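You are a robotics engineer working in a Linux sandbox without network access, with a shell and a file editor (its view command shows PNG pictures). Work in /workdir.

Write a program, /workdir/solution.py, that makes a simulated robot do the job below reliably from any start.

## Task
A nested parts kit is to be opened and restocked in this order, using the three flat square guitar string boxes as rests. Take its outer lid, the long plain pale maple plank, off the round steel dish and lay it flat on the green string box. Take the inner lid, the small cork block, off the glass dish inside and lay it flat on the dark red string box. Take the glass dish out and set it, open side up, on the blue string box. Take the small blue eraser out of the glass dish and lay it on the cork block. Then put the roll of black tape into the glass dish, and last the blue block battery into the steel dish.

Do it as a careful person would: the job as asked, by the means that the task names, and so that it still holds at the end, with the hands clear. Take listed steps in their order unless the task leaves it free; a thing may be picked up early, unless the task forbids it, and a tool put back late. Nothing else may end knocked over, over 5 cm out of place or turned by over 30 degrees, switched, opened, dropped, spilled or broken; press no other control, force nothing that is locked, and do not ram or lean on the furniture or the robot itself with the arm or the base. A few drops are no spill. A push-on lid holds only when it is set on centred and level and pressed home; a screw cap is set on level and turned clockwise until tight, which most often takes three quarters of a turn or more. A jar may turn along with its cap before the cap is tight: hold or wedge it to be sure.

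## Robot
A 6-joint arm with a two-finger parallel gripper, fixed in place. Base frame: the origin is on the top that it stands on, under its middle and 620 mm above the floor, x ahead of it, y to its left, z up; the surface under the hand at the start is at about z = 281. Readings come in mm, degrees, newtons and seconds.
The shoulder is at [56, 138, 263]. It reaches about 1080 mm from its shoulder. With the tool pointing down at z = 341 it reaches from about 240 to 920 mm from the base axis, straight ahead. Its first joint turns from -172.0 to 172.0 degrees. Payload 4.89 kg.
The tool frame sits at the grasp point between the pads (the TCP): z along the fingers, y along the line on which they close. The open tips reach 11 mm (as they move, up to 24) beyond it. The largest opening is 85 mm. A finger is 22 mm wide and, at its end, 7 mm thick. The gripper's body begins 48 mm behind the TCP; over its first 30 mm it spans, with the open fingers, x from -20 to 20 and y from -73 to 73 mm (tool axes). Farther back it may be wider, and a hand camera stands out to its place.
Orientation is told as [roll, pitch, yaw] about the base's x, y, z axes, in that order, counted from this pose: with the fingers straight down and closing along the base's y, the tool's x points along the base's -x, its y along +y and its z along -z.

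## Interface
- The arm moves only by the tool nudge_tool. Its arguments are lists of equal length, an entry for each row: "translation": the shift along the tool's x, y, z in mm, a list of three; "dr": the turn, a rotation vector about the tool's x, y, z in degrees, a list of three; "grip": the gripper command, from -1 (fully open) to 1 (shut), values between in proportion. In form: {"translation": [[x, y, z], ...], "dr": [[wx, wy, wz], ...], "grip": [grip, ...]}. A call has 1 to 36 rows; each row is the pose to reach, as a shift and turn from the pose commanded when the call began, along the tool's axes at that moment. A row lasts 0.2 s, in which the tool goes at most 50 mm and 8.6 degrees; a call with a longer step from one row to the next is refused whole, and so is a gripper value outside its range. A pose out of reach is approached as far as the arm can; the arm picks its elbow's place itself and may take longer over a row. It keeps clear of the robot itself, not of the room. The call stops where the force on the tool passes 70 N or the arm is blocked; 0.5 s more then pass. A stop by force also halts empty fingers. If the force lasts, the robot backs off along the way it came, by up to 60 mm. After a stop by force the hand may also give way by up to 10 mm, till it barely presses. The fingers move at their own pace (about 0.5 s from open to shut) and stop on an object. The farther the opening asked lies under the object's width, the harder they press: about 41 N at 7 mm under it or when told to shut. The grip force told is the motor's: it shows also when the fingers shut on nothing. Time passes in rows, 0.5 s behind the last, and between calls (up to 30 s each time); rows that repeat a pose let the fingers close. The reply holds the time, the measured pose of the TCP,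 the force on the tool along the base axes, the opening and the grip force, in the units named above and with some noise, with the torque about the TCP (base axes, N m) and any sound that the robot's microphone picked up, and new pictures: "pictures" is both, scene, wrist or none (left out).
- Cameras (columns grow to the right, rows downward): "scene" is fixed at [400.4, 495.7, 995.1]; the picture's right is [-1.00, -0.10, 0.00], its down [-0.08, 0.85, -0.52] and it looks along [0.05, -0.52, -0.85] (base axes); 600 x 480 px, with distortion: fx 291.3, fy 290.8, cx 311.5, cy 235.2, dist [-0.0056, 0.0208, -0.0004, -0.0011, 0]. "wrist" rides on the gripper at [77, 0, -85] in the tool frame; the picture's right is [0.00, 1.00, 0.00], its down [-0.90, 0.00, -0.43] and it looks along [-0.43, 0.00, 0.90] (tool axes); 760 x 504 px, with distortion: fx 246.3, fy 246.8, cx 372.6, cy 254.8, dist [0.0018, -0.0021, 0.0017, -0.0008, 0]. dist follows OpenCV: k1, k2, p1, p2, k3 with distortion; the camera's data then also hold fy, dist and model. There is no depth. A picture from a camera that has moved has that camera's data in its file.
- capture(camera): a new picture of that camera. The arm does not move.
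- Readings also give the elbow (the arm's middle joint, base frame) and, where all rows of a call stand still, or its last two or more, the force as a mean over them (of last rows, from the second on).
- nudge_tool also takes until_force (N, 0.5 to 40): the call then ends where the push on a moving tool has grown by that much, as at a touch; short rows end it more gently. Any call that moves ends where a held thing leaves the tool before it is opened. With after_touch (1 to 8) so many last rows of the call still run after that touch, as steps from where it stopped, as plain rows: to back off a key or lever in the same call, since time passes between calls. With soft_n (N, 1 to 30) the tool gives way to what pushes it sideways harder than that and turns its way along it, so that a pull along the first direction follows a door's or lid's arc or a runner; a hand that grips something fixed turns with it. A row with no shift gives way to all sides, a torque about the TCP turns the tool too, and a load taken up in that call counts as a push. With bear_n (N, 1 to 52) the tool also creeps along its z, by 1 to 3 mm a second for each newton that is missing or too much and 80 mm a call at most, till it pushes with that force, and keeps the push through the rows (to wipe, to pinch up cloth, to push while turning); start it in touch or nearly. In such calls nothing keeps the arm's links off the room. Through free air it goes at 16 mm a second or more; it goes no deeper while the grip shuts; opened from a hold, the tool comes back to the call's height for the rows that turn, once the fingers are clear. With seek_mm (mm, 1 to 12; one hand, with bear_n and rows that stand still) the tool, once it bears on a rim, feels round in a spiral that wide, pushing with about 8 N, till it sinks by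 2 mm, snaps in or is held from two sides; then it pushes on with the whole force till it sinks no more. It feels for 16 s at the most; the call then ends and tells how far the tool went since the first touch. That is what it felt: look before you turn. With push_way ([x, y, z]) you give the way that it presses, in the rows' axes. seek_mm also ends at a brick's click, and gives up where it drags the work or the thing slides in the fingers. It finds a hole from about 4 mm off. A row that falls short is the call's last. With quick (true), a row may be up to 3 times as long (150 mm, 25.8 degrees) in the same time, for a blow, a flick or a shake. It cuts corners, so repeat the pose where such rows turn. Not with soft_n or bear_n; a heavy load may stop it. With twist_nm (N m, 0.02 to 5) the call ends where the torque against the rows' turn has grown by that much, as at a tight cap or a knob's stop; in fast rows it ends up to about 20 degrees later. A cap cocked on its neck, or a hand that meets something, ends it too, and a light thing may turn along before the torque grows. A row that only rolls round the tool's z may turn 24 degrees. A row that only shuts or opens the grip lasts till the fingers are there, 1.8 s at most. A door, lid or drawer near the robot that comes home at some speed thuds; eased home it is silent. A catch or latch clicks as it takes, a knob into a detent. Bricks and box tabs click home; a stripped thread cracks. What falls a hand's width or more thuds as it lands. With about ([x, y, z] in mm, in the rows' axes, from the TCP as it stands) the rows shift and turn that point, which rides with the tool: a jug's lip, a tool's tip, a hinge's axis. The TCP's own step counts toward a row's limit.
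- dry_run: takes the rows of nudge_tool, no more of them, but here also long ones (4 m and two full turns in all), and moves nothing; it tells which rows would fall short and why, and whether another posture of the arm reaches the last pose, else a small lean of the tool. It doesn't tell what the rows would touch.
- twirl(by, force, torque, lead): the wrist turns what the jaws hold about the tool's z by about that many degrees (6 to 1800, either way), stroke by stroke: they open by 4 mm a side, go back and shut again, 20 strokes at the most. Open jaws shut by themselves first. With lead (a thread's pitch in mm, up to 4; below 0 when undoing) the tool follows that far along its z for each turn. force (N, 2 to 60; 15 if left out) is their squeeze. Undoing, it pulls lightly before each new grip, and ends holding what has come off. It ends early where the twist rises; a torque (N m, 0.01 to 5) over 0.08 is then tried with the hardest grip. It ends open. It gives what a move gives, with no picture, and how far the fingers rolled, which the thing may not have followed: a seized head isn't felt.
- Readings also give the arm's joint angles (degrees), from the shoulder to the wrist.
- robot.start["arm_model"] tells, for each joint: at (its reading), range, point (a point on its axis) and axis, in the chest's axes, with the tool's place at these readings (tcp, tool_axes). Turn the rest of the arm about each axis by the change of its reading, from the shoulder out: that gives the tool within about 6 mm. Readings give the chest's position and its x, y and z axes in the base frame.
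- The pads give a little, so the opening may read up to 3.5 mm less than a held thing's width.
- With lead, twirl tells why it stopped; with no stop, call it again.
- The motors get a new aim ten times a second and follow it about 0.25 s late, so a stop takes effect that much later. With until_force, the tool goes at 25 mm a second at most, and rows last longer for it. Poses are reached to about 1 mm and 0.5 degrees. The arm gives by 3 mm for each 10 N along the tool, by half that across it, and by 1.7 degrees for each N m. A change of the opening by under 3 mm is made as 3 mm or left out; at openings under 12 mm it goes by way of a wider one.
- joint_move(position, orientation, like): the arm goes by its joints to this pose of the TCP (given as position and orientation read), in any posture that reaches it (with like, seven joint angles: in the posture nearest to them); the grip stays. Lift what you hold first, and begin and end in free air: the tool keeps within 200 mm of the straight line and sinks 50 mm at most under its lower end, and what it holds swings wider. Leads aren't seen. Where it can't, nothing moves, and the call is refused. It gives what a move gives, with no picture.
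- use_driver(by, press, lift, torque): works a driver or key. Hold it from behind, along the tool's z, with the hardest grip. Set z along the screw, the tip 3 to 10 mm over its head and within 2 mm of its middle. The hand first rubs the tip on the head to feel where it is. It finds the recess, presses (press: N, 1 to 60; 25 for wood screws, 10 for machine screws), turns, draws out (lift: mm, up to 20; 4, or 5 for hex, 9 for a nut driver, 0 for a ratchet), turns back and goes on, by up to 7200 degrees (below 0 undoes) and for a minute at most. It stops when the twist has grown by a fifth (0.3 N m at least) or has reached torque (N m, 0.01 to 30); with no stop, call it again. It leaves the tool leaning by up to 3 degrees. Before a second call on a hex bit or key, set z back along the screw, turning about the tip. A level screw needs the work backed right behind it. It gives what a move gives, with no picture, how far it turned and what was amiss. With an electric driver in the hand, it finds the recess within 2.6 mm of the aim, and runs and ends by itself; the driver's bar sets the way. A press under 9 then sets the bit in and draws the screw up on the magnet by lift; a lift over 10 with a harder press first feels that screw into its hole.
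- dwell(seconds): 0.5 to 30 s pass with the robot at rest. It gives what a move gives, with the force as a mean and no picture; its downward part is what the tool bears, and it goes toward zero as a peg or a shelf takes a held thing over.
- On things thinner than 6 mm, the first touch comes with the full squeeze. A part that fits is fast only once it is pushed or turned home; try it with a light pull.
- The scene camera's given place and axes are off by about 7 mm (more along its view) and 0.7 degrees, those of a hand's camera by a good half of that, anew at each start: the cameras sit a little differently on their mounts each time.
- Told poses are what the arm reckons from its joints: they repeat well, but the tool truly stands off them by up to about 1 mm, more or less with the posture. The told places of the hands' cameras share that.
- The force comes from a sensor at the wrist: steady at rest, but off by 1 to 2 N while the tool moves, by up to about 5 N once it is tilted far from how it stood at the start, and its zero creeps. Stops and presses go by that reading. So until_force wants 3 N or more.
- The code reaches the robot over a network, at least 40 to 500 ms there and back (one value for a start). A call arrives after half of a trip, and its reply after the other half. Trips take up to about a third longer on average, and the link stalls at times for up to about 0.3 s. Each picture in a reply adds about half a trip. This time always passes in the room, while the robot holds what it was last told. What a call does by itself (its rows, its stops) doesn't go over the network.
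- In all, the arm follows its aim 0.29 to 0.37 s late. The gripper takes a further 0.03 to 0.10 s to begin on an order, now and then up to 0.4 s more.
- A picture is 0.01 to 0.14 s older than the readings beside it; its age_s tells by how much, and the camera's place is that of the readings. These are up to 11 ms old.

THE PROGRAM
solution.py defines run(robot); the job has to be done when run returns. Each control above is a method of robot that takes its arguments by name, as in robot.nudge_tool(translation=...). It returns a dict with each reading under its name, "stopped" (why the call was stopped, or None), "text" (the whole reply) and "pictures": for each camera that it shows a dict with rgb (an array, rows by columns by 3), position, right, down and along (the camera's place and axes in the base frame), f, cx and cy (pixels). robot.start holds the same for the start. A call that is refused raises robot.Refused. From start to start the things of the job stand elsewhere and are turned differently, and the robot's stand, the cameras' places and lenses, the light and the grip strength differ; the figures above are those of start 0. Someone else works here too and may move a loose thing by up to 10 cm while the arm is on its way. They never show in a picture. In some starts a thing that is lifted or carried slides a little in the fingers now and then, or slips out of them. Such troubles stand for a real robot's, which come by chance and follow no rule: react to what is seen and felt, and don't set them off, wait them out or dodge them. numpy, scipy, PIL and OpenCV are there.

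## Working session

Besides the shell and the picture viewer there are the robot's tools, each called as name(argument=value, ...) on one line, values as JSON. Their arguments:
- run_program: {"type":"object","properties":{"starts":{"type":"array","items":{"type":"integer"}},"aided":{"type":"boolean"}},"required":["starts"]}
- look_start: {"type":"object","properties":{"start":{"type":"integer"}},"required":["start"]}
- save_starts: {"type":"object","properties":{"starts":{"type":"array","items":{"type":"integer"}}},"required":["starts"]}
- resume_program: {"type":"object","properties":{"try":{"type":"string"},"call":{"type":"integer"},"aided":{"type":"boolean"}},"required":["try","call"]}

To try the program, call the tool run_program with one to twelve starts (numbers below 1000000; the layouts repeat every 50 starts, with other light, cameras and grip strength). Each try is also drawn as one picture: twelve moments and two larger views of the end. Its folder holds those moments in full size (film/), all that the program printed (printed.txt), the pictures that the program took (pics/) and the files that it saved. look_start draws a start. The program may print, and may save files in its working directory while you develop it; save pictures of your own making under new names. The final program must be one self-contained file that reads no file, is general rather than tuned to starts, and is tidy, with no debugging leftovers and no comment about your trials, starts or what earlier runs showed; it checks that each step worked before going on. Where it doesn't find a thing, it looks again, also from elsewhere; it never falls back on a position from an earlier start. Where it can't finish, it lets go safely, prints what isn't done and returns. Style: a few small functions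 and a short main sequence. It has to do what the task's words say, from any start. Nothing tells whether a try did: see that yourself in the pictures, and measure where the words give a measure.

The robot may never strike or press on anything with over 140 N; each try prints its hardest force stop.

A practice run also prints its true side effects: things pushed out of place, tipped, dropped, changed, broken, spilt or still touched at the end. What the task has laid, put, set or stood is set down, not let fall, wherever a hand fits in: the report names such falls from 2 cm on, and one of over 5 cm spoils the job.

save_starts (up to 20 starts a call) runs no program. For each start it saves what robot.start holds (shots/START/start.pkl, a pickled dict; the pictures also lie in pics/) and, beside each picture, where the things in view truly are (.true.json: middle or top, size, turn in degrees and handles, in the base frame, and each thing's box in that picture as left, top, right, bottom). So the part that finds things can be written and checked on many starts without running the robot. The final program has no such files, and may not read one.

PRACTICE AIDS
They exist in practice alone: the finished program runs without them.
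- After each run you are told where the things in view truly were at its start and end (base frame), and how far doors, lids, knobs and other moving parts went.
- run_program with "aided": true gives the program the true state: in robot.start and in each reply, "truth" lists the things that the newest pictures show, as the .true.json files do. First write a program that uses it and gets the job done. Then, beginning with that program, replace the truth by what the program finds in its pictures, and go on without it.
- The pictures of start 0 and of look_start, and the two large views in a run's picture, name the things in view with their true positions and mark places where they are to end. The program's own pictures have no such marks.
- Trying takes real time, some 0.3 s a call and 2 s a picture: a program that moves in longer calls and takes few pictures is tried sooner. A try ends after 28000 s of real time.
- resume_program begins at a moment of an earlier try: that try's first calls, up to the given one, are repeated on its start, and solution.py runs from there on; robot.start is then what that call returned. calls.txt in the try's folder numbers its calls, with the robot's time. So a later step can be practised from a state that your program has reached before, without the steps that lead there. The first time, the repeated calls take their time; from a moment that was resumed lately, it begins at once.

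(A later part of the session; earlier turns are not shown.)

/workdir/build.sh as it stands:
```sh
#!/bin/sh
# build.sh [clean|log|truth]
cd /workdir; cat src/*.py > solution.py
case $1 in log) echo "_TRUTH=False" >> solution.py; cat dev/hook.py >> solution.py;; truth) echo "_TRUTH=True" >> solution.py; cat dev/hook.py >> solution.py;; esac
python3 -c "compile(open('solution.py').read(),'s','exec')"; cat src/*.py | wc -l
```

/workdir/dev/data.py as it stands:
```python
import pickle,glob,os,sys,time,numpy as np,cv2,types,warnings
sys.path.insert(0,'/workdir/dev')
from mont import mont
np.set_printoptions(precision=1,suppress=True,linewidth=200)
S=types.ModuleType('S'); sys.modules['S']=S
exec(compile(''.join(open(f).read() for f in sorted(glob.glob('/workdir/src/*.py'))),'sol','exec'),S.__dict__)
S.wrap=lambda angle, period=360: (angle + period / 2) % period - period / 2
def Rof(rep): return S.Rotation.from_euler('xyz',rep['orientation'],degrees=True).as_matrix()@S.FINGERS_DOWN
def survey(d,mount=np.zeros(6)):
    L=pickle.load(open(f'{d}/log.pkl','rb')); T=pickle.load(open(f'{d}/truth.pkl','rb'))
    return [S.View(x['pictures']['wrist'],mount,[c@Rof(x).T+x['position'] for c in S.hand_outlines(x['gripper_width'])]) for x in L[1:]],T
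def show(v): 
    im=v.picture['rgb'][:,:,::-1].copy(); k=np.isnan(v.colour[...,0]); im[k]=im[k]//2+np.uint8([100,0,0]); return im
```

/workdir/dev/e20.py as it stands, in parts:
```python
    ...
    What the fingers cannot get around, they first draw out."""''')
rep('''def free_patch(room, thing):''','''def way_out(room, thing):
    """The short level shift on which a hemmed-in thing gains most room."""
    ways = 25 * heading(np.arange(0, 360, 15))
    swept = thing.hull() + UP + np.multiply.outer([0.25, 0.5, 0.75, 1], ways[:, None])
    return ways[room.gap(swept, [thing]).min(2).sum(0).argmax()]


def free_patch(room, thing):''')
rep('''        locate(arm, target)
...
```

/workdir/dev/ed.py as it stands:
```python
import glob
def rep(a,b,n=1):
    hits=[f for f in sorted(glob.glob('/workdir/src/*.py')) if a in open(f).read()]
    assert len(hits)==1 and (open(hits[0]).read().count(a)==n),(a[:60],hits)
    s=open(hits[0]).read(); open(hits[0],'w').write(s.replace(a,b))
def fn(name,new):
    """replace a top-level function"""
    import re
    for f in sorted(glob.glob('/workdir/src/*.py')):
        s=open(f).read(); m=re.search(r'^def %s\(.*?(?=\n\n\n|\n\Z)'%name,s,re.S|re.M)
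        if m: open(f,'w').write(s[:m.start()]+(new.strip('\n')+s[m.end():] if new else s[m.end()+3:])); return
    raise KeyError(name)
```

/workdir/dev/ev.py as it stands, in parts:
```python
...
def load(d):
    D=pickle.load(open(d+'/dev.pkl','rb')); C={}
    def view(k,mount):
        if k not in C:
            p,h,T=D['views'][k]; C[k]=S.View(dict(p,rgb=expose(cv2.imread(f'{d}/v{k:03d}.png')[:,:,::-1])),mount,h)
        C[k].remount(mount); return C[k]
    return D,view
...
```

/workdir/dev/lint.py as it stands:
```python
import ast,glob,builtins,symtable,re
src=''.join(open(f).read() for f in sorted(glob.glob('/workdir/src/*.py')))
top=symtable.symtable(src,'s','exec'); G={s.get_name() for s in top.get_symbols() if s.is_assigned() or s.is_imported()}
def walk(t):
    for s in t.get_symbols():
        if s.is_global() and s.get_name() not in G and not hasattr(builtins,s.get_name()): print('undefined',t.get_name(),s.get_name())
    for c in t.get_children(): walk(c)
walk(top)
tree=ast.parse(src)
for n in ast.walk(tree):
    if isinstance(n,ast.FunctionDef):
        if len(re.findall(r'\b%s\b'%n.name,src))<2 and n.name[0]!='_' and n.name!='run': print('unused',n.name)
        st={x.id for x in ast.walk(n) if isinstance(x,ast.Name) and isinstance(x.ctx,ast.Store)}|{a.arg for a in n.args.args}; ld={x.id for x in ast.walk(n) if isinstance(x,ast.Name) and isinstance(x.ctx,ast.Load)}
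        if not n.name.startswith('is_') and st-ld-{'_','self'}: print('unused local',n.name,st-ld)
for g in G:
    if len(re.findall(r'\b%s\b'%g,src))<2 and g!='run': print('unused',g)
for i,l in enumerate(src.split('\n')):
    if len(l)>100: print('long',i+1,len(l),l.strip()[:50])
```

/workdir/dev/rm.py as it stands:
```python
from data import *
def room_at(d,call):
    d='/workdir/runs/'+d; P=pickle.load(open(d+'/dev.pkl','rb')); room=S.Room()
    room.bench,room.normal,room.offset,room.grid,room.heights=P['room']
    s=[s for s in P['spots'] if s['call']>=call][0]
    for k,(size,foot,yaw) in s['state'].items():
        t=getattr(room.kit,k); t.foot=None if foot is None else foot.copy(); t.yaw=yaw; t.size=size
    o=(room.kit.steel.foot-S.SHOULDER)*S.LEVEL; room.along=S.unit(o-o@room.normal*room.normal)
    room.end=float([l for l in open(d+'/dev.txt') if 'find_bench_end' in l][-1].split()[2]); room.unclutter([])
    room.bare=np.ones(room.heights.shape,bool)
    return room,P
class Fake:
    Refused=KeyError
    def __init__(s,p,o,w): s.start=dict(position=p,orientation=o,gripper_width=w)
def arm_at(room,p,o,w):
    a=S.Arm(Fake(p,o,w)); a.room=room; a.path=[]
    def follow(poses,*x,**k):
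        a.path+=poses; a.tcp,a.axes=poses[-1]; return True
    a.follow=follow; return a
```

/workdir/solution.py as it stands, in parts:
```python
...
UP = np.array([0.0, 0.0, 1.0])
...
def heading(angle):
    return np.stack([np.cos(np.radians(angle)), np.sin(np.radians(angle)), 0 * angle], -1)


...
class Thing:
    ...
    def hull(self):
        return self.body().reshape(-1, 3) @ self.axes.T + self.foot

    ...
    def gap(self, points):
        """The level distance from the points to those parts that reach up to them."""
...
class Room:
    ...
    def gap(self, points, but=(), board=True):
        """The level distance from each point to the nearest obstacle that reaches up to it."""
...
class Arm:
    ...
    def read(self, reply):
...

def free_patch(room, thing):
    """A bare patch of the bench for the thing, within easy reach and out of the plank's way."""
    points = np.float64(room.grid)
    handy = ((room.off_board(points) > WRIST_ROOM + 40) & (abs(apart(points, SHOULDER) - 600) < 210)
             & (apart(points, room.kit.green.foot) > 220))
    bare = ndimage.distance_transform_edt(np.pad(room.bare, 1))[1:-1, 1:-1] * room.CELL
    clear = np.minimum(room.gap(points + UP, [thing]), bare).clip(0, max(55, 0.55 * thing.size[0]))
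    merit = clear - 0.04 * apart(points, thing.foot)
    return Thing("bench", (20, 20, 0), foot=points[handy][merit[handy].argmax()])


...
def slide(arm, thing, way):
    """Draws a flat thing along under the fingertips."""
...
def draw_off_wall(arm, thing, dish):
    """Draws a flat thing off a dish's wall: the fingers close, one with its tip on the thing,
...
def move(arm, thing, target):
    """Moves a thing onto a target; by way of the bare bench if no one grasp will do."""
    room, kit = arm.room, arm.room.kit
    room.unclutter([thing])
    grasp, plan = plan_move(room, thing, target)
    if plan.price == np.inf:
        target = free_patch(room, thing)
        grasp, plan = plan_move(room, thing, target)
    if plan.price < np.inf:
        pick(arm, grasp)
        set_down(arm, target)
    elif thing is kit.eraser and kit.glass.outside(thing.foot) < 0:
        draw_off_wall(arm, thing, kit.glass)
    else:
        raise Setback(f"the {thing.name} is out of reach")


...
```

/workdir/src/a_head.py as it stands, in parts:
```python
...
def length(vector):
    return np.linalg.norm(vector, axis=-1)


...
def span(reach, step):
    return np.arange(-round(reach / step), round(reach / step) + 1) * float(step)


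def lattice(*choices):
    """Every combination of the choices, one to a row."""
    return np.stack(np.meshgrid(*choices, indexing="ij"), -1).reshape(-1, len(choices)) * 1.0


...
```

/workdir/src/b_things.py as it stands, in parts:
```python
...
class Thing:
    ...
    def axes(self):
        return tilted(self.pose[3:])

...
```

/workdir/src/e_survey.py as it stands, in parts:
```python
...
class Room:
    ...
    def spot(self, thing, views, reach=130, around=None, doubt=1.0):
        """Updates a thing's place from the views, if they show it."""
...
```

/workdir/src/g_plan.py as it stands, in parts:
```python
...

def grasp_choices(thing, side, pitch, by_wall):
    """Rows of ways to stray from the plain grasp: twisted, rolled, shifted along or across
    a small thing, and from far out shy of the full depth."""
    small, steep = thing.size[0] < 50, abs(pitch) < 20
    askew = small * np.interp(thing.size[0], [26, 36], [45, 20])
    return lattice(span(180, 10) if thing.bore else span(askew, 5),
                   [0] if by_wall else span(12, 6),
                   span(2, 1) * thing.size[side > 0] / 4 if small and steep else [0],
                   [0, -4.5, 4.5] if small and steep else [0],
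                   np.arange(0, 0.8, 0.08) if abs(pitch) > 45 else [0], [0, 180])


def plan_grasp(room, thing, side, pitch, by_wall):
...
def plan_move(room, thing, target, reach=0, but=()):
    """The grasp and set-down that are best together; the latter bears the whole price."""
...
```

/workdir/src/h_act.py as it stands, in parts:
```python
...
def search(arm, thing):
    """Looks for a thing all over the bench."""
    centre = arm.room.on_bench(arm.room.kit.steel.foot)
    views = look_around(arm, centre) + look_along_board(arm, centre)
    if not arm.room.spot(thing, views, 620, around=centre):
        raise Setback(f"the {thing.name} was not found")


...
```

run_program(starts=[5,12,23], aided=true)

```text
start 5: the program ran to its end; ended at 382 s after 166 calls; force stops 0; side effects: none; picture: runs/030_start5/film.png
truly, at the start (base frame, mm): maple blank middle [680.0, 200.0, 342.0], turned 180.0 degrees; green string box middle [666.0, -47.0, 286.0], turned 129.0 degrees; red string box middle [712.0, 360.0, 286.0], turned 30.0 degrees; glass dish middle [680.0, 200.0, 307.0], turned 180.0 degrees; blue string box middle [363.0, 312.0, 286.0], turned 94.0 degrees; black insulating tape middle [938.0, 161.0, 290.0], turned -20.0 degrees; block battery middle [981.0, -3.0, 305.0], turned -156.0 degrees; steel parts dish middle [680.0, 200.0, 302.0], turned 180.0 degrees; kitchen scale tare button middle [305.0, 86.0, 300.0], slid to -0.0 (shut 0.0, open 2.0); kitchen scale middle [360.0, 0.0, 290.0], turned 180.0 degrees; lab beaker middle [515.0, -70.0, 329.0], turned 180.0 degrees
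truly, at the end (base frame, mm): maple blank middle [669.0, -34.0, 301.0], turned 158.0 degrees; green string box middle [666.0, -47.0, 285.0], turned 129.0 degrees; cork sanding block middle [640.0, 118.0, 287.0], turned 153.0 degrees; red string box middle [712.0, 360.0, 286.0], turned 30.0 degrees; glass dish middle [681.0, 201.0, 307.0], turned 180.0 degrees; blue string box middle [363.0, 312.0, 286.0], turned 94.0 degrees; blue fret eraser middle [681.0, 200.0, 301.0], turned 180.0 degrees; black insulating tape middle [938.0, 161.0, 290.0], turned -20.0 degrees; block battery middle [981.0, -3.0, 305.0], turned -156.0 degrees; steel parts dish middle [680.0, 200.0, 302.0], turned 180.0 degrees; lab beaker middle [515.0, -70.0, 329.0], turned 180.0 degrees; spare control knob middle [920.0, 100.0, 288.0], turned 180.0 degrees; spare control knob middle [960.0, 88.0, 288.0], turned 180.0 degrees; spare control knob middle [1000.0, 100.0, 288.0], turned 180.0 degrees; yellow polishing cloth middle [907.0, 297.0, 283.0], its own corners [[967.0, 387.0, 282.0], [815.0, 357.0, 283.0], [853.0, 209.0, 284.0], [999.0, 237.0, 283.0]], 97% lying open; felt wax dauber middle [1020.0, -80.0, 311.0], turned 180.0 degrees
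truly, parts that move: kitchen scale tare button slides from 0 (shut) to 2 (open) mm: -0 at the start, -0 to -0 on the way, -0 at the end; red pliers handle turns from 0 (shut) to 32 (open) degrees: -0 at the start, -0 to -0 on the way, -0 at the end; white jig wire turns from -8 (shut) to 22 (open) degrees: 12 at the start, 12 to 12 on the way, 12 at the end
Setback: practice: laid askew maple plank.
Setback: practice: laid askew cork block.
Setback: the cork block is out of reach.
Setback: the cork block is out of reach.
Setback: the cork block is out of reach.
Setback: the cork block is out of reach.
Setback: the cork block is out of reach.
Setback: the cork block is out of reach.
Setback: the cork block is out of reach.
Setback: the cork block is out of reach.
Setback: the cork block is out of reach.
Setback: the cork block is out of reach.
Setback: the cork block is out of reach.
Setback: the cork block is out of reach.
Setback: the cork block is out of reach.
Not done: the cork block was not seen to rest on the red box.
Not done: the glass dish was not seen to rest on the blue box.
Not done: the eraser was not seen to rest on the cork block.
Not done: the tape was not seen to rest on the glass dish.
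Not done: the battery was not seen to rest on the steel dish.

start 12: the program ran to its end; ended at 549 s after 267 calls; force stops 0; side effects: none; picture: runs/030_start12/film.png
truly, at the start (base frame, mm): maple blank middle [680.0, 150.0, 342.0], turned 180.0 degrees; green string box middle [583.0, -6.0, 286.0], turned -10.0 degrees; red string box middle [735.0, 308.0, 286.0], turned 46.0 degrees; glass dish middle [680.0, 150.0, 307.0], turned 180.0 degrees; blue string box middle [456.0, 261.0, 286.0], turned -37.0 degrees; black insulating tape middle [798.0, 13.0, 290.0], turned -104.0 degrees; block battery middle [905.0, 4.0, 305.0], turned -48.0 degrees; steel parts dish middle [680.0, 150.0, 302.0], turned 180.0 degrees; kitchen scale tare button middle [305.0, 36.0, 300.0], slid to -0.0 (shut 0.0, open 2.0); kitchen scale middle [360.0, -50.0, 290.0], turned 180.0 degrees; lab beaker middle [515.0, -120.0, 329.0], turned 180.0 degrees
truly, at the end (base frame, mm): maple blank middle [583.0, -5.0, 301.0], turned 134.0 degrees; green string box middle [583.0, -6.0, 285.0], turned -10.0 degrees; cork sanding block middle [739.0, 308.0, 296.0], turned -178.0 degrees; red string box middle [736.0, 308.0, 286.0], turned 46.0 degrees; glass dish middle [458.0, 262.0, 302.0], turned 150.0 degrees; blue string box middle [456.0, 261.0, 286.0], turned -37.0 degrees; blue fret eraser middle [740.0, 308.0, 304.0], turned 149.0 degrees; black insulating tape middle [458.0, 267.0, 303.0], turned 21.0 degrees; block battery middle [680.0, 150.0, 319.0], turned -16.0 degrees; steel parts dish middle [680.0, 150.0, 302.0], turned 180.0 degrees; kitchen scale tare button middle [305.0, 36.0, 300.0], slid to -0.0 (shut 0.0, open 2.0); kitchen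 scale middle [360.0, -50.0, 290.0], turned 180.0 degrees
truly, parts that move: kitchen scale tare button slides from 0 (shut) to 2 (open) mm: -0 at the start, -0 to -0 on the way, -0 at the end; white jig wire turns from -8 (shut) to 22 (open) degrees: 12 at the start, 12 to 12 on the way, 12 at the end; red pliers handle turns from 0 (shut) to 32 (open) degrees: -0 at the start, -0 to -0 on the way, -0 at the end
Setback: practice: laid askew maple plank.
Setback: practice: laid askew cork block.
Setback: practice: laid askew tape.

start 23: the program ran to its end; ended at 377 s after 168 calls; force stops 0; side effects: none; picture: runs/030_start23/film.png
truly, at the start (base frame, mm): maple blank middle [680.0, 200.0, 342.0], turned 180.0 degrees; green string box middle [774.0, -82.0, 286.0], turned 172.0 degrees; red string box middle [721.0, 401.0, 286.0], turned 162.0 degrees; glass dish middle [680.0, 200.0, 307.0], turned 180.0 degrees; blue string box middle [505.0, 376.0, 286.0], turned 97.0 degrees; black insulating tape middle [907.0, -15.0, 290.0], turned -113.0 degrees; block battery middle [844.0, 28.0, 305.0], turned 53.0 degrees; steel parts dish middle [680.0, 200.0, 302.0], turned 180.0 degrees; lab beaker middle [515.0, -70.0, 329.0], turned 180.0 degrees; kitchen scale middle [360.0, 0.0, 290.0], turned 180.0 degrees; kitchen scale tare button middle [305.0, 86.0, 300.0], slid to -0.0 (shut 0.0, open 2.0)
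truly, at the end (base frame, mm): maple blank middle [772.0, -63.0, 301.0], turned 170.0 degrees; green string box middle [774.0, -82.0, 285.0], turned 172.0 degrees; cork sanding block middle [742.0, 284.0, 287.0], turned 162.0 degrees; red string box middle [721.0, 401.0, 286.0], turned 162.0 degrees; glass dish middle [681.0, 200.0, 307.0], turned -180.0 degrees; blue string box middle [505.0, 376.0, 286.0], turned 97.0 degrees; blue fret eraser middle [681.0, 200.0, 301.0], turned 180.0 degrees; black insulating tape middle [907.0, -15.0, 290.0], turned -113.0 degrees; block battery middle [844.0, 28.0, 305.0], turned 53.0 degrees; steel parts dish middle [680.0, 200.0, 302.0], turned 180.0 degrees; yellow polishing cloth middle [907.0, 297.0, 283.0], its own corners [[967.0, 387.0, 282.0], [815.0, 357.0, 283.0], [853.0, 209.0, 284.0], [999.0, 237.0, 283.0]], 97% lying open; spare control knob middle [920.0, 100.0, 288.0], turned 180.0 degrees; spare control knob middle [960.0, 88.0, 288.0], turned 180.0 degrees; spare machine head middle [1030.0, 214.0, 297.0], turned 120.0 degrees; spare control knob middle [1000.0, 100.0, 288.0], turned 180.0 degrees; white jig wire middle [1063.0, 300.0, 300.0], turned to 12.0 degrees (shut -8.0, open 22.0)
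truly, parts that move: kitchen scale tare button slides from 0 (shut) to 2 (open) mm: -0 at the start, -0 to -0 on the way, -0 at the end; red pliers handle turns from 0 (shut) to 32 (open) degrees: -0 at the start, -0 to -0 on the way, -0 at the end; white jig wire turns from -8 (shut) to 22 (open) degrees: 12 at the start, 12 to 12 on the way, 12 at the end
Setback: practice: laid askew maple plank.
Setback: practice: laid askew cork block.
Setback: the cork block is out of reach.
Setback: the cork block is out of reach.
Setback: the cork block is out of reach.
Setback: the cork block is out of reach.
Setback: the cork block is out of reach.
Setback: the cork block is out of reach.
Setback: the cork block is out of reach.
Setback: the cork block is out of reach.
Setback: the cork block is out of reach.
Setback: the cork block is out of reach.
Setback: the cork block is out of reach.
Setback: the cork block is out of reach.
Setback: the cork block is out of reach.
Not done: the cork block was not seen to rest on the red box.
Not done: the glass dish was not seen to rest on the blue box.
Not done: the eraser was not seen to rest on the cork block.
Not done: the tape was not seen to rest on the glass dish.
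Not done: the battery was not seen to rest on the steel dish.
```

```bash
cd /workdir/dev && cat > e28.py <<'EOF'
from ed import *
rep('''def free_patch(room, thing):''','''def way_out(room, thing):
    """The short level shift on which a hemmed-in thing gains most room."""
    ways = 30 * heading(np.arange(0, 360, 15))
    swept = thing.hull() + UP + np.multiply.outer([0.25, 0.5, 0.75, 1], ways[:, None])
    return ways[room.gap(swept, [thing]).min(2).sum(0).argmax()]


def free_patch(room, thing):''')
rep('''        draw_off_wall(arm, thing, kit.glass)
''','''        draw_off_wall(arm, thing, kit.glass)
    elif thing.dropped and thing in (kit.plank, kit.cork):
        slide(arm, thing, way_out(room, thing))
''')
rep('''    """Moves a thing onto a target; by way of the bare bench if no one grasp will do."""''',
'''    """Moves a thing onto a target; by way of the bare bench if no one grasp will do.
    What the fingers cannot get around, they first draw out."""''')
EOF
python3 e28.py; cd .. && ./build.sh log; echo "_ASKEW={'cork block','battery','eraser'}" >> solution.py && cat dev/askew.py >> solution.py && python3 -c "compile(open('solution.py').read(),'s','exec')"
```

```text
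1343
```

run_program(starts=[5,23,17], aided=true)

```text
start 5: the program ran to its end; ended at 731 s after 323 calls; force stops 0; side effects: none; picture: runs/031_start5/film.png
truly, at the start (base frame, mm): maple blank middle [680.0, 200.0, 342.0], turned 180.0 degrees; green string box middle [666.0, -47.0, 286.0], turned 129.0 degrees; red string box middle [712.0, 360.0, 286.0], turned 30.0 degrees; glass dish middle [680.0, 200.0, 307.0], turned 180.0 degrees; blue string box middle [363.0, 312.0, 286.0], turned 94.0 degrees; black insulating tape middle [938.0, 161.0, 290.0], turned -20.0 degrees; block battery middle [981.0, -3.0, 305.0], turned -156.0 degrees; steel parts dish middle [680.0, 200.0, 302.0], turned 180.0 degrees; kitchen scale tare button middle [305.0, 86.0, 300.0], slid to -0.0 (shut 0.0, open 2.0); kitchen scale middle [360.0, 0.0, 290.0], turned 180.0 degrees; lab beaker middle [515.0, -70.0, 329.0], turned 180.0 degrees
truly, at the end (base frame, mm): maple blank middle [668.0, -37.0, 301.0], turned 156.0 degrees; green string box middle [666.0, -47.0, 285.0], turned 129.0 degrees; cork sanding block middle [713.0, 360.0, 296.0], turned -172.0 degrees; red string box middle [713.0, 360.0, 286.0], turned 30.0 degrees; glass dish middle [365.0, 311.0, 302.0], turned -165.0 degrees; blue string box middle [363.0, 312.0, 286.0], turned 94.0 degrees; blue fret eraser middle [756.0, 382.0, 298.0], turned -150.0 degrees; black insulating tape middle [938.0, 161.0, 290.0], turned -20.0 degrees; block battery middle [981.0, -3.0, 305.0], turned -156.0 degrees; steel parts dish middle [680.0, 200.0, 302.0], turned 180.0 degrees; yellow polishing cloth middle [907.0, 297.0, 283.0], its own corners [[967.0, 387.0, 282.0],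 [815.0, 357.0, 283.0], [853.0, 209.0, 284.0], [999.0, 237.0, 283.0]], 97% lying open; spare control knob middle [920.0, 100.0, 288.0], turned 180.0 degrees; spare machine head middle [1030.0, 214.0, 297.0], turned 120.0 degrees; white jig wire middle [1063.0, 300.0, 300.0], turned to 12.0 degrees (shut -8.0, open 22.0); spare control knob middle [960.0, 88.0, 288.0], turned 180.0 degrees; spare control knob middle [1000.0, 100.0, 288.0], turned 180.0 degrees
truly, parts that move: kitchen scale tare button slides from 0 (shut) to 2 (open) mm: -0 at the start, -0 to -0 on the way, -0 at the end; red pliers handle turns from 0 (shut) to 32 (open) degrees: -0 at the start, -0 to -0 on the way, -0 at the end; white jig wire turns from -8 (shut) to 22 (open) degrees: 12 at the start, 12 to 12 on the way, 12 at the end
Setback: practice: laid askew cork block.
Setback: the cork block has moved.
Setback: practice: laid askew eraser.
Setback: the eraser is out of reach.
Setback: the eraser is out of reach.
Setback: the eraser is out of reach.
Setback: the eraser is out of reach.
Setback: the eraser is out of reach.
Setback: the eraser is out of reach.
Setback: the eraser is out of reach.
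Setback: the eraser is out of reach.
Setback: the eraser is out of reach.
Setback: the eraser is out of reach.
Setback: the eraser is out of reach.
Setback: the eraser is out of reach.
Setback: the eraser is out of reach.
Not done: the eraser was not seen to rest on the cork block.
Not done: the tape was not seen to rest on the glass dish.
Not done: the battery was not seen to rest on the steel dish.

start 23: the program ran to its end; ended at 595 s after 283 calls; force stops 0; side effects: none; picture: runs/031_start23/film.png
truly, at the start (base frame, mm): maple blank middle [680.0, 200.0, 342.0], turned 180.0 degrees; green string box middle [774.0, -82.0, 286.0], turned 172.0 degrees; red string box middle [721.0, 401.0, 286.0], turned 162.0 degrees; glass dish middle [680.0, 200.0, 307.0], turned 180.0 degrees; blue string box middle [505.0, 376.0, 286.0], turned 97.0 degrees; black insulating tape middle [907.0, -15.0, 290.0], turned -113.0 degrees; block battery middle [844.0, 28.0, 305.0], turned 53.0 degrees; steel parts dish middle [680.0, 200.0, 302.0], turned 180.0 degrees; lab beaker middle [515.0, -70.0, 329.0], turned 180.0 degrees; kitchen scale middle [360.0, 0.0, 290.0], turned 180.0 degrees; kitchen scale tare button middle [305.0, 86.0, 300.0], slid to -0.0 (shut 0.0, open 2.0)
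truly, at the end (base frame, mm): maple blank middle [772.0, -58.0, 301.0], turned 168.0 degrees; green string box middle [774.0, -83.0, 285.0], turned 172.0 degrees; cork sanding block middle [717.0, 400.0, 296.0], turned 178.0 degrees; red string box middle [721.0, 401.0, 286.0], turned 162.0 degrees; glass dish middle [506.0, 376.0, 302.0], turned -149.0 degrees; blue string box middle [505.0, 376.0, 286.0], turned 97.0 degrees; blue fret eraser middle [716.0, 400.0, 304.0], turned -80.0 degrees; black insulating tape middle [505.0, 371.0, 303.0], turned -51.0 degrees; block battery middle [682.0, 198.0, 304.0], turned -7.0 degrees; steel parts dish middle [680.0, 200.0, 302.0], turned 180.0 degrees
truly, parts that move: kitchen scale tare button slides from 0 (shut) to 2 (open) mm: -0 at the start, -0 to -0 on the way, -0 at the end; red pliers handle turns from 0 (shut) to 32 (open) degrees: -0 at the start, -0 to -0 on the way, -0 at the end; white jig wire turns from -8 (shut) to 22 (open) degrees: 12 at the start, 12 to 12 on the way, 12 at the end
Setback: practice: laid askew cork block.
Setback: practice: laid askew eraser.
Setback: practice: laid askew battery.

start 17: the program ran to its end; ended at 525 s after 221 calls; force stops 0; side effects: none; picture: runs/031_start17/film.png
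truly, at the start (base frame, mm): maple blank middle [680.0, 200.0, 342.0], turned 180.0 degrees; green string box middle [769.0, -74.0, 286.0], turned 70.0 degrees; red string box middle [663.0, 359.0, 286.0], turned 78.0 degrees; glass dish middle [680.0, 200.0, 307.0], turned 180.0 degrees; blue string box middle [404.0, 352.0, 286.0], turned -104.0 degrees; black insulating tape middle [834.0, 49.0, 290.0], turned -134.0 degrees; block battery middle [794.0, 281.0, 305.0], turned -106.0 degrees; steel parts dish middle [680.0, 200.0, 302.0], turned 180.0 degrees; lab beaker middle [515.0, -70.0, 329.0], turned 180.0 degrees; kitchen scale middle [360.0, 0.0, 290.0], turned 180.0 degrees; kitchen scale tare button middle [305.0, 86.0, 300.0], slid to -0.0 (shut 0.0, open 2.0)
truly, at the end (base frame, mm): maple blank middle [770.0, -53.0, 301.0], turned 168.0 degrees; green string box middle [769.0, -74.0, 285.0], turned 70.0 degrees; cork sanding block middle [661.0, 361.0, 296.0], turned -172.0 degrees; red string box middle [662.0, 361.0, 286.0], turned 78.0 degrees; glass dish middle [405.0, 351.0, 302.0], turned -176.0 degrees; blue string box middle [404.0, 352.0, 286.0], turned -104.0 degrees; blue fret eraser middle [651.0, 394.0, 292.0], turned -171.0 degrees; black insulating tape middle [834.0, 49.0, 290.0], turned -134.0 degrees; block battery middle [794.0, 281.0, 305.0], turned -106.0 degrees; steel parts dish middle [680.0, 200.0, 302.0], turned 180.0 degrees; yellow polishing cloth middle [907.0, 297.0, 283.0], its own corners [[966.0, 387.0, 282.0], [815.0, 358.0, 283.0], [853.0, 210.0, 284.0], [999.0, 237.0, 283.0]], 97% lying open; spare control knob middle [920.0, 100.0, 288.0], turned 180.0 degrees; spare control knob middle [960.0, 88.0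, 288.0], turned 180.0 degrees
truly, parts that move: kitchen scale tare button slides from 0 (shut) to 2 (open) mm: -0 at the start, -0 to -0 on the way, -0 at the end; white jig wire turns from -8 (shut) to 22 (open) degrees: 12 at the start, 12 to 12 on the way, 12 at the end; red pliers handle turns from 0 (shut) to 32 (open) degrees: -0 at the start, -0 to -0 on the way, -0 at the end
Setback: practice: laid askew cork block.
Setback: practice: laid askew eraser.
Setback: the eraser is out of reach.
Setback: the eraser is out of reach.
Setback: the eraser is out of reach.
Setback: the eraser is out of reach.
Setback: the eraser is out of reach.
Setback: the eraser is out of reach.
Setback: the eraser is out of reach.
Setback: the eraser is out of reach.
Setback: the eraser is out of reach.
Setback: the eraser is out of reach.
Setback: the eraser is out of reach.
Setback: the eraser is out of reach.
Setback: the eraser is out of reach.
Not done: the eraser was not seen to rest on the cork block.
Not done: the tape was not seen to rest on the glass dish.
Not done: the battery was not seen to rest on the steel dish.
```

```bash
cd /workdir && for s in 5 17; do sed -n '/LAID ASKEW eraser/,$p' runs/031_start$s/dev.txt | grep -E "spot" | head -6 | cut -c1-150; done; python3 - <<'EOF'
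import cv2,numpy as np,re
ims=[]
for s in (5,17):
    L=open(f'/workdir/runs/031_start{s}/dev.txt').read().split('LAID ASKEW eraser')[1]
    k=int(re.search(r'\[(\d+)\] spot eraser',L).group(1))
    for j in (k-2,k):
        x=cv2.imread(f'/workdir/runs/031_start{s}/v{j:03d}.png'); ims.append(cv2.resize(x[60:320,200:560],None,fx=1.4,fy=1.4,interpolation=cv2.INTER_CUBIC))
cv2.imwrite('/workdir/m.png',np.vstack([np.hstack(ims[:2]),np.hstack(ims[2:])]))
EOF
```

```text
[274] spot eraser 2 True 0.84 [755.  381.1 298.6] 28 (36, 9, 4) err [-1.  -0.9 17.6] yaw -2 tilt 62 BAD
[274] spot cork block 2 True 1.25 [714.5 359.9 290.5] 8 (80, 50, 12) err [ 1.5 -0.1  0.5] yaw 0 tilt 180
[278] spot eraser 2 True 0.83 [754.9 381.3 298.4] 17 (36, 9, 4) err [-1.1 -0.7 17.4] yaw -13 tilt 62 BAD
[278] spot cork block 2 True 1.18 [715.  360.  290.5] 8 (80, 50, 12) err [ 2.  -0.   0.5] yaw 0 tilt 180
[282] spot eraser 2 True 0.83 [754.9 381.3 297.2] 18 (36, 9, 4) err [-1.1 -0.7 16.2] yaw -12 tilt 62 BAD
[282] spot cork block 2 True 1.12 [715.1 359.4 290.5] 8 (80, 50, 12) err [ 2.1 -0.6  0.5] yaw 0 tilt 180
[172] spot eraser 2 True 0.96 [650.5 392.8 289.3] 7 (36, 9, 4) err [-0.5 -1.2 -0.7] yaw -2 tilt 180
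[172] spot cork block 2 True 1.23 [660.9 360.8 289.3] -172 (80, 50, 12) err [-0.1 -0.2 -0.7] yaw 0 tilt 180
[176] spot eraser 2 True 0.97 [650.5 392.6 289.3] 9 (36, 9, 4) err [-0.5 -1.4 -0.7] yaw -0 tilt 180
[176] spot cork block 2 True 1.18 [660.9 360.8 289.3] 8 (80, 50, 12) err [-0.1 -0.2 -0.7] yaw 0 tilt 180
[180] spot eraser 2 True 0.97 [650.8 392.6 289.3] 9 (36, 9, 4) err [-0.2 -1.4 -0.7] yaw -0 tilt 180
[180] spot cork block 2 True 1.27 [661.2 360.8 289.3] 8 (80, 50, 12) err [ 0.2 -0.2 -0.7] yaw 0 tilt 180
```

View /workdir/m.png

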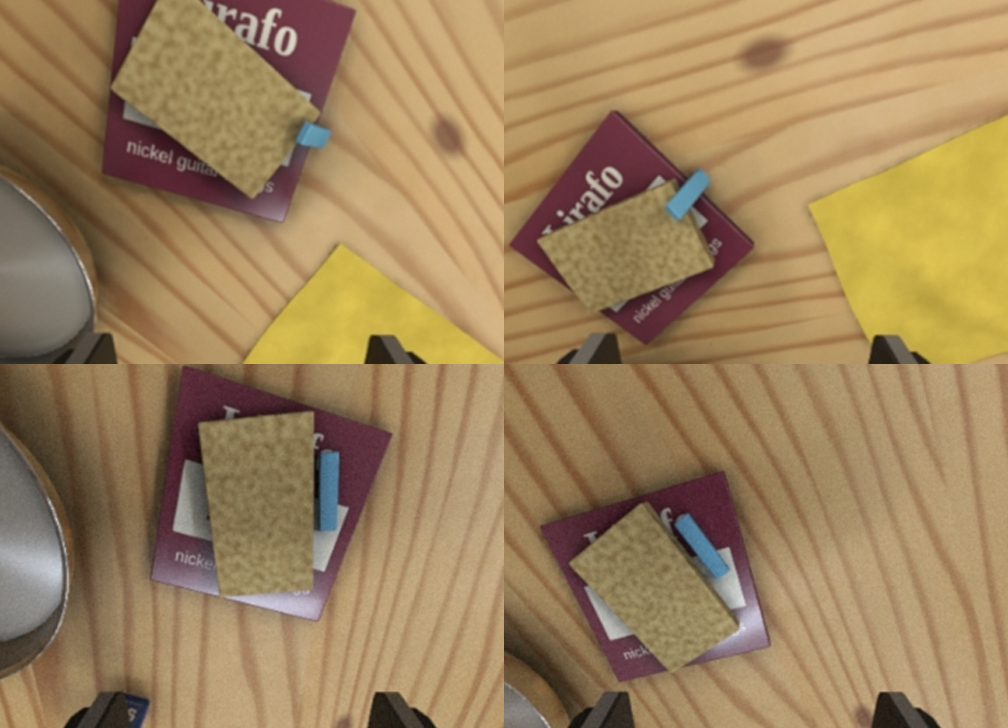

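```bash
cd /workdir/dev && cat > e29.py <<'EOF'
from ed import *
fn('grasp_choices','''
def grasp_choices(thing, side, pitch, by_wall):
    """Rows of ways to stray from the plain grasp: twisted, rolled, shifted along or across
    a small thing, shy of the full depth where the fingers lean far out, and flipped."""
    small, lean = thing.size[0] < 50, abs(pitch) - length(thing.tilt)
    askew = small * np.interp(thing.size[0], [26, 36], [45, 20])
    return lattice(span(180, 10) if thing.bore else span(askew, 5),
                   [0] if by_wall else span(12, 6),
                   span(2, 1) * max(thing.size[side > 0] / 4, 5) if small and lean < 20 else [0],
                   [0, -4.5, 4.5] if small and lean < 20 else [0],
                   np.arange(0, 0.8, 0.08) if lean > 45 else [0], [0, 180])
''')
EOF
python3 e29.py; cd .. && ./build.sh log; cd dev; cat > t18.py <<'EOF'
import sys; args=sys.argv[1:]; sys.argv=sys.argv[:1]
from ev import *
from rm import room_at
for a in args:
    r,c,tg=a.split(':'); r=r.replace('_','_start'); D,view=load('/workdir/runs/'+r); s=[s for s in D['spots'] if s['call']==int(c)][0]
    room,P=room_at(r,int(c)); th=[t for t in vars(room.kit).values() if t.name==s['name']][0]; th.dropped=True
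    print(room.spot(th,[view(k,s['mount']) for k in s['views']]),th.pose); t=time.time()
    g,p=S.plan_move(room,th,getattr(room.kit,tg)); print(' ',g.price,g.tcp,g.hold and (g.axes[:,2],g.hold.foot),p.price,time.time()-t)
EOF
python3 t18.py 031_5:278:cork 031_5:282:cork 031_17:176:cork 023_79:152:cork
```

```text
1343
True [754.9 381.3 298.4 -11.7  64.5  17.4]
  inf None None inf 0.1555945873260498
True [754.9 381.1 297.3 -18.8  62.1  22.3]
  inf None None inf 0.15546274185180664
True [650.5 392.6 289.3   0.    0.    9. ]
  65.63677729939111 [648.9 402.4 313.1] (array([ 0.,  0., -1.]), array([10. ,  0. , 23.8])) 67.98280649967197 0.6542758941650391
True [755.7 408.5 280.7   0.    0.   40.3]
  77.90426156823236 [772.5 414.8 305.5] (array([ 0.,  0., -1.]), array([18. ,  0. , 24.7])) 78.50099559628292 0.8485898971557617
```

```bash
cd /workdir/dev && cat t9.py | head -40; grep -E "spot battery|find_b" ../runs/020_start25/dev.txt | head -5; python3 - <<'EOF'
import json,glob,numpy as np
rows=[]
for f in sorted(glob.glob('/workdir/shots/*/pics/*scene.true.json')):
    T=json.load(open(f)); T=T['things'] if isinstance(T,dict) else T
    d={t['name']:t for t in T}
    if 'block battery' in d:
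        b=np.array(d['block battery']['centre']); s=np.array(d['steel parts dish']['centre']) if 'steel parts dish' in d else None
        rows.append((np.hypot(b[0]-60,b[1]),f.split('/')[3],b[:2],d['block battery']['yaw'],None if s is None else s[:2]))
for r in sorted(rows,key=lambda r:-r[0])[:12]: print(r)
EOF
```

```text
from data import *
import json
for i in (27,29,31,34,35,6,36,38):
    T={t['name']:t for c in ('scene','wrist') for t in json.load(open(f'/workdir/shots/{i}/pics/000_{c}.true.json'))['things']}
    r=S.Room(); k=r.kit; c=np.array([*T['steel parts dish']['centre'][:2],281]); a=T['kitchen scale']['yaw']-180
    r.along=S.heading(a); r.normal=S.heading(a+90); r.offset=c@r.normal-345; r.end=c@r.along-440; k.steel.foot=c
    b=T['block battery']; k.battery.foot=np.array([*b['centre'][:2],281]); k.battery.yaw=b['yaw']; t=time.time()
    g,p=S.plan_move(r,k.battery,k.steel)
    if g.tcp is None: print(i,'none'); continue
    tip=g.tcp+S.fingertip(g.hold.width)*g.axes[:,2]; d=S.unit(g.axes[:,2]*S.LEVEL)
    print(i,b['yaw'],'%.0f %.0f'%(g.price,p.price),'w',g.hold.width,'lean %.0f'%S.angle_between(g.axes[:,2],-S.UP),'az %.0f'%S.bearing(d),'twist %.0f'%S.wrap(S.bearing(g.axes[:,1])-b['yaw'],90),'roll %.0f'%np.degrees(g.axes[2,1]),'tip beyond %.1f z %.1f'%((tip-k.battery.foot)@d,tip[2]-281),'%.1fs'%(time.time()-t))
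[18] find_back_board 135.0 346.0 (2.0s)
[18] find_bench_end 240.42640687119285 (0.0s)
[48] spot battery 20 True 0.46 [748.7 953.6 280.8] 93 (26, 17, 45) err [ 0.7  1.6 -0.2] yaw -13 tilt 0
[173] spot battery 2 True 0.62 [749.2 952.7 280.8] 110 (26, 17, 45) err [ 1.2  0.7 -0.2] yaw 4 tilt 0
[177] spot battery 2 True 0.60 [749.4 953.  280.8] 109 (26, 17, 45) err [ 1.4  1.  -0.2] yaw 3 tilt 0
(np.float64(1174.5841817426285), '75', array([748., 952.]), -74.0, array([339., 622.]))
(np.float64(1056.7156665820755), '34', array([1098.,  198.]), -143.0, array([680., 200.]))
(np.float64(1056.7156665820755), '84', array([1098.,  198.]), -143.0, array([680., 200.]))
(np.float64(1052.0841221119156), '35', array([1100.,  159.]), -98.0, array([680., 150.]))
(np.float64(1052.0841221119156), '85', array([1100.,  159.]), -98.0, array([680., 150.]))
(np.float64(1048.0935072788116), '29', array([1108.,  -14.]), 51.0, array([680., 200.]))
(np.float64(1048.0935072788116), '79', array([1108.,  -14.]), 51.0, array([680., 200.]))
(np.float64(1041.1229514327306), '31', array([1101.,  -16.]), 116.0, array([680., 200.]))
(np.float64(1041.1229514327306), '81', array([1101.,  -16.]), 116.0, array([680., 200.]))
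(np.float64(1040.249969959144), '27', array([1078.,  214.]), 62.0, array([680., 200.]))
(np.float64(1040.249969959144), '77', array([1078.,  214.]), 62.0, array([680., 200.]))
(np.float64(997.002006016036), '56', array([1057.,   -2.]), -70.0, array([680., 200.]))
```

look_start(start=25)

```text
clock: 0.0
position: [59.4, 383.5, 574.6]
orientation: [0.0, 0.0, 0.0]
contact_force: [0.0, 0.0, 0.0]
moment: [0.0, 0.0, 0.0]
gripper_width: 85.2
grip_force: 0.1
joint angles: [69.6, -14.5, 0.0, 83.2, 68.7, 90.0, 69.6]
elbow: [16.1, -97.2, 675.2]
chest position: [0.0, 0.1, 262.9]
chest axes: [[1.0, 0.0, 0.0], [0.0, 1.0, 0.0], [0.0, 0.0, 1.0]]
pictures: runs/032_start25/pics/000_scene.png, runs/032_start25/pics/000_wrist.png
```

View /workdir/runs/032_start25/pics/000_scene.png

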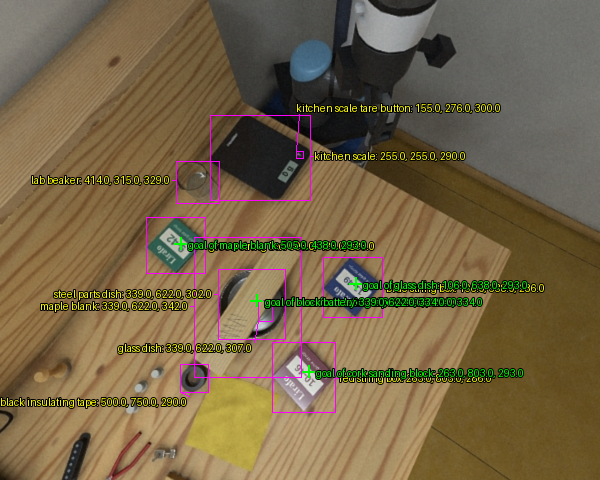

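```bash
cd /workdir && ./build.sh clean && python3 dev/lint.py; awk 'length>100' solution.py; ./build.sh log; cd dev; OMP_NUM_THREADS=1 timeout 560 python3 ev.py - 025 2>&1 | tail -40 | cut -c1-150
```

```text
1343
undefined top self
1343
BAD 25_start106 3 red box 1 0.75 [ 4.7 -7.3  0. ] -2 (100, 100, 9) 0
BAD 25_start106 195 battery 1 0.82 [ 3.  -1.9  0. ] 10 (26, 17, 45) 0
BAD 025_start34 3 red box 1 0.70 [ 2.4 -6.3  0. ] -0 (100, 100, 9) 0
BAD 025_start38 207 battery 2 0.30 [ 1.3 -3.  -0.6] 40 (45, 17, 26) 90
BAD 025_start38 211 battery 2 0.53 [ 0.3 -1.8 -0.6] 39 (45, 17, 26) 90
BAD 025_start38 213 battery 1 0.38 [ 3.3 -8.1 -0.6] 39 (45, 17, 26) 90
BAD 025_start38 230 battery 2 0.59 [ 0.9 -1.8 -0.6] -12 (45, 17, 26) 90
BAD 025_start79 193 battery 1 0.82 [ 1.1 -1.4 -0.6] 10 (26, 17, 45) 0
battery      1 n4   score min 0.68 (025_start34 176) med 0.76  err mean 2.4 max 3.0 yaw 8.8  t 0.4 FP 0.00
battery      2 n11  score min 0.49 (25_start106 212) med 0.67  err mean 1.3 max 2.3 yaw 6.9  t 1.6 FP 0.00
battery      3 n6   score min 0.39 (025_start38 48) med 0.55  err mean 1.3 max 2.3 yaw 8.0  t 4.5 FP 0.00
blue box     1 n6   score min 1.22 (25_start106 113) med 1.27  err mean 0.6 max 1.0 yaw 0.4  t 0.1 FP 0.00
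blue box     2 n12  score min 1.08 (025_start34 205) med 1.13  err mean 0.6 max 1.0 yaw 0.4  t 0.2 FP 0.00
blue box     3 n6   score min 0.67 (025_start34 50) med 0.78  err mean 1.2 max 1.8 yaw 0.6  t 1.1 FP 0.00
cork block   1 n12  score min 0.80 (25_start106 83) med 1.00  err mean 1.1 max 2.4 yaw 1.1  t 0.1 FP 0.00
cork block   2 n30  score min 0.93 (25_start106 228) med 1.17  err mean 0.7 max 1.5 yaw 1.2  t 0.2 FP 0.00
eraser       1 n7   score min 1.22 (025_start38 147) med 1.30  err mean 0.8 max 1.9 yaw 1.6  t 0.2 FP 0.00
eraser       2 n20  score min 1.07 (/025_start4 141) med 1.36  err mean 0.8 max 1.6 yaw 1.6  t 0.3 FP 0.00
glass dish   1 n12  score min 0.14 (025_start85 104) med 0.33  err mean 0.9 max 1.4 yaw 0.0  t 0.0 FP 0.00
glass dish   2 n31  score min 0.24 (025_start85 106) med 0.38  err mean 0.7 max 1.2 yaw 0.0  t 0.1 FP 0.00
green box    1 n6   score min 0.81 (025_start38 85) med 1.15  err mean 1.3 max 1.9 yaw 0.6  t 0.1 FP 0.00
green box    2 n20  score min 0.68 (25_start106 216) med 0.87  err mean 0.9 max 1.8 yaw 1.0  t 0.2 FP 0.00
green box    3 n6   score min 0.90 (025_start85 48) med 0.97  err mean 1.2 max 2.0 yaw 0.4  t 1.1 FP 0.00
maple plank  1 n6   score min 0.75 (25_start106 60) med 0.87  err mean 1.0 max 1.4 yaw 0.2  t 0.3 FP 0.00
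maple plank  2 n19  score min 0.75 (025_start85 198) med 0.82  err mean 1.0 max 1.9 yaw 0.4  t 0.4 FP 0.00
maple plank  3 n12  score min 0.63 (025_start85 13) med 0.78  err mean 0.8 max 1.5 yaw 0.3  t 0.9 FP 0.00
red box      1 n6   score min 1.18 (025_start34 90) med 1.31  err mean 0.6 max 0.8 yaw 0.5  t 0.1 FP 0.00
red box      2 n12  score min 1.19 (/025_start4 218) med 1.26  err mean 0.7 max 1.1 yaw 0.5  t 0.2 FP 0.00
red box      3 n6   score min 0.80 (25_start106 50) med 0.90  err mean 0.8 max 1.2 yaw 0.4  t 1.2 FP 0.00
steel dish   1 n6   score min 0.75 (025_start34 183) med 0.98  err mean 1.3 max 2.1 yaw 0.0  t 0.1 FP 0.00
steel dish   2 n7   score min 1.09 (025_start38 211) med 1.13  err mean 0.7 max 1.7 yaw 0.0  t 0.1 FP 0.00
steel dish   3 n6   score min 0.59 (025_start34 50) med 0.64  err mean 2.0 max 2.7 yaw 0.0  t 0.5 FP 0.00
tape         1 n8   score min 0.65 (25_start106 171) med 0.80  err mean 1.2 max 2.1 yaw 0.0  t 0.1 FP 0.00
tape         2 n20  score min 0.50 (025_start79 230) med 0.59  err mean 0.9 max 1.6 yaw 0.0  t 0.6 FP 0.00
tape         3 n6   score min 0.52 (025_start34 50) med 0.58  err mean 1.3 max 1.9 yaw 0.0  t 2.0 FP 0.00
```

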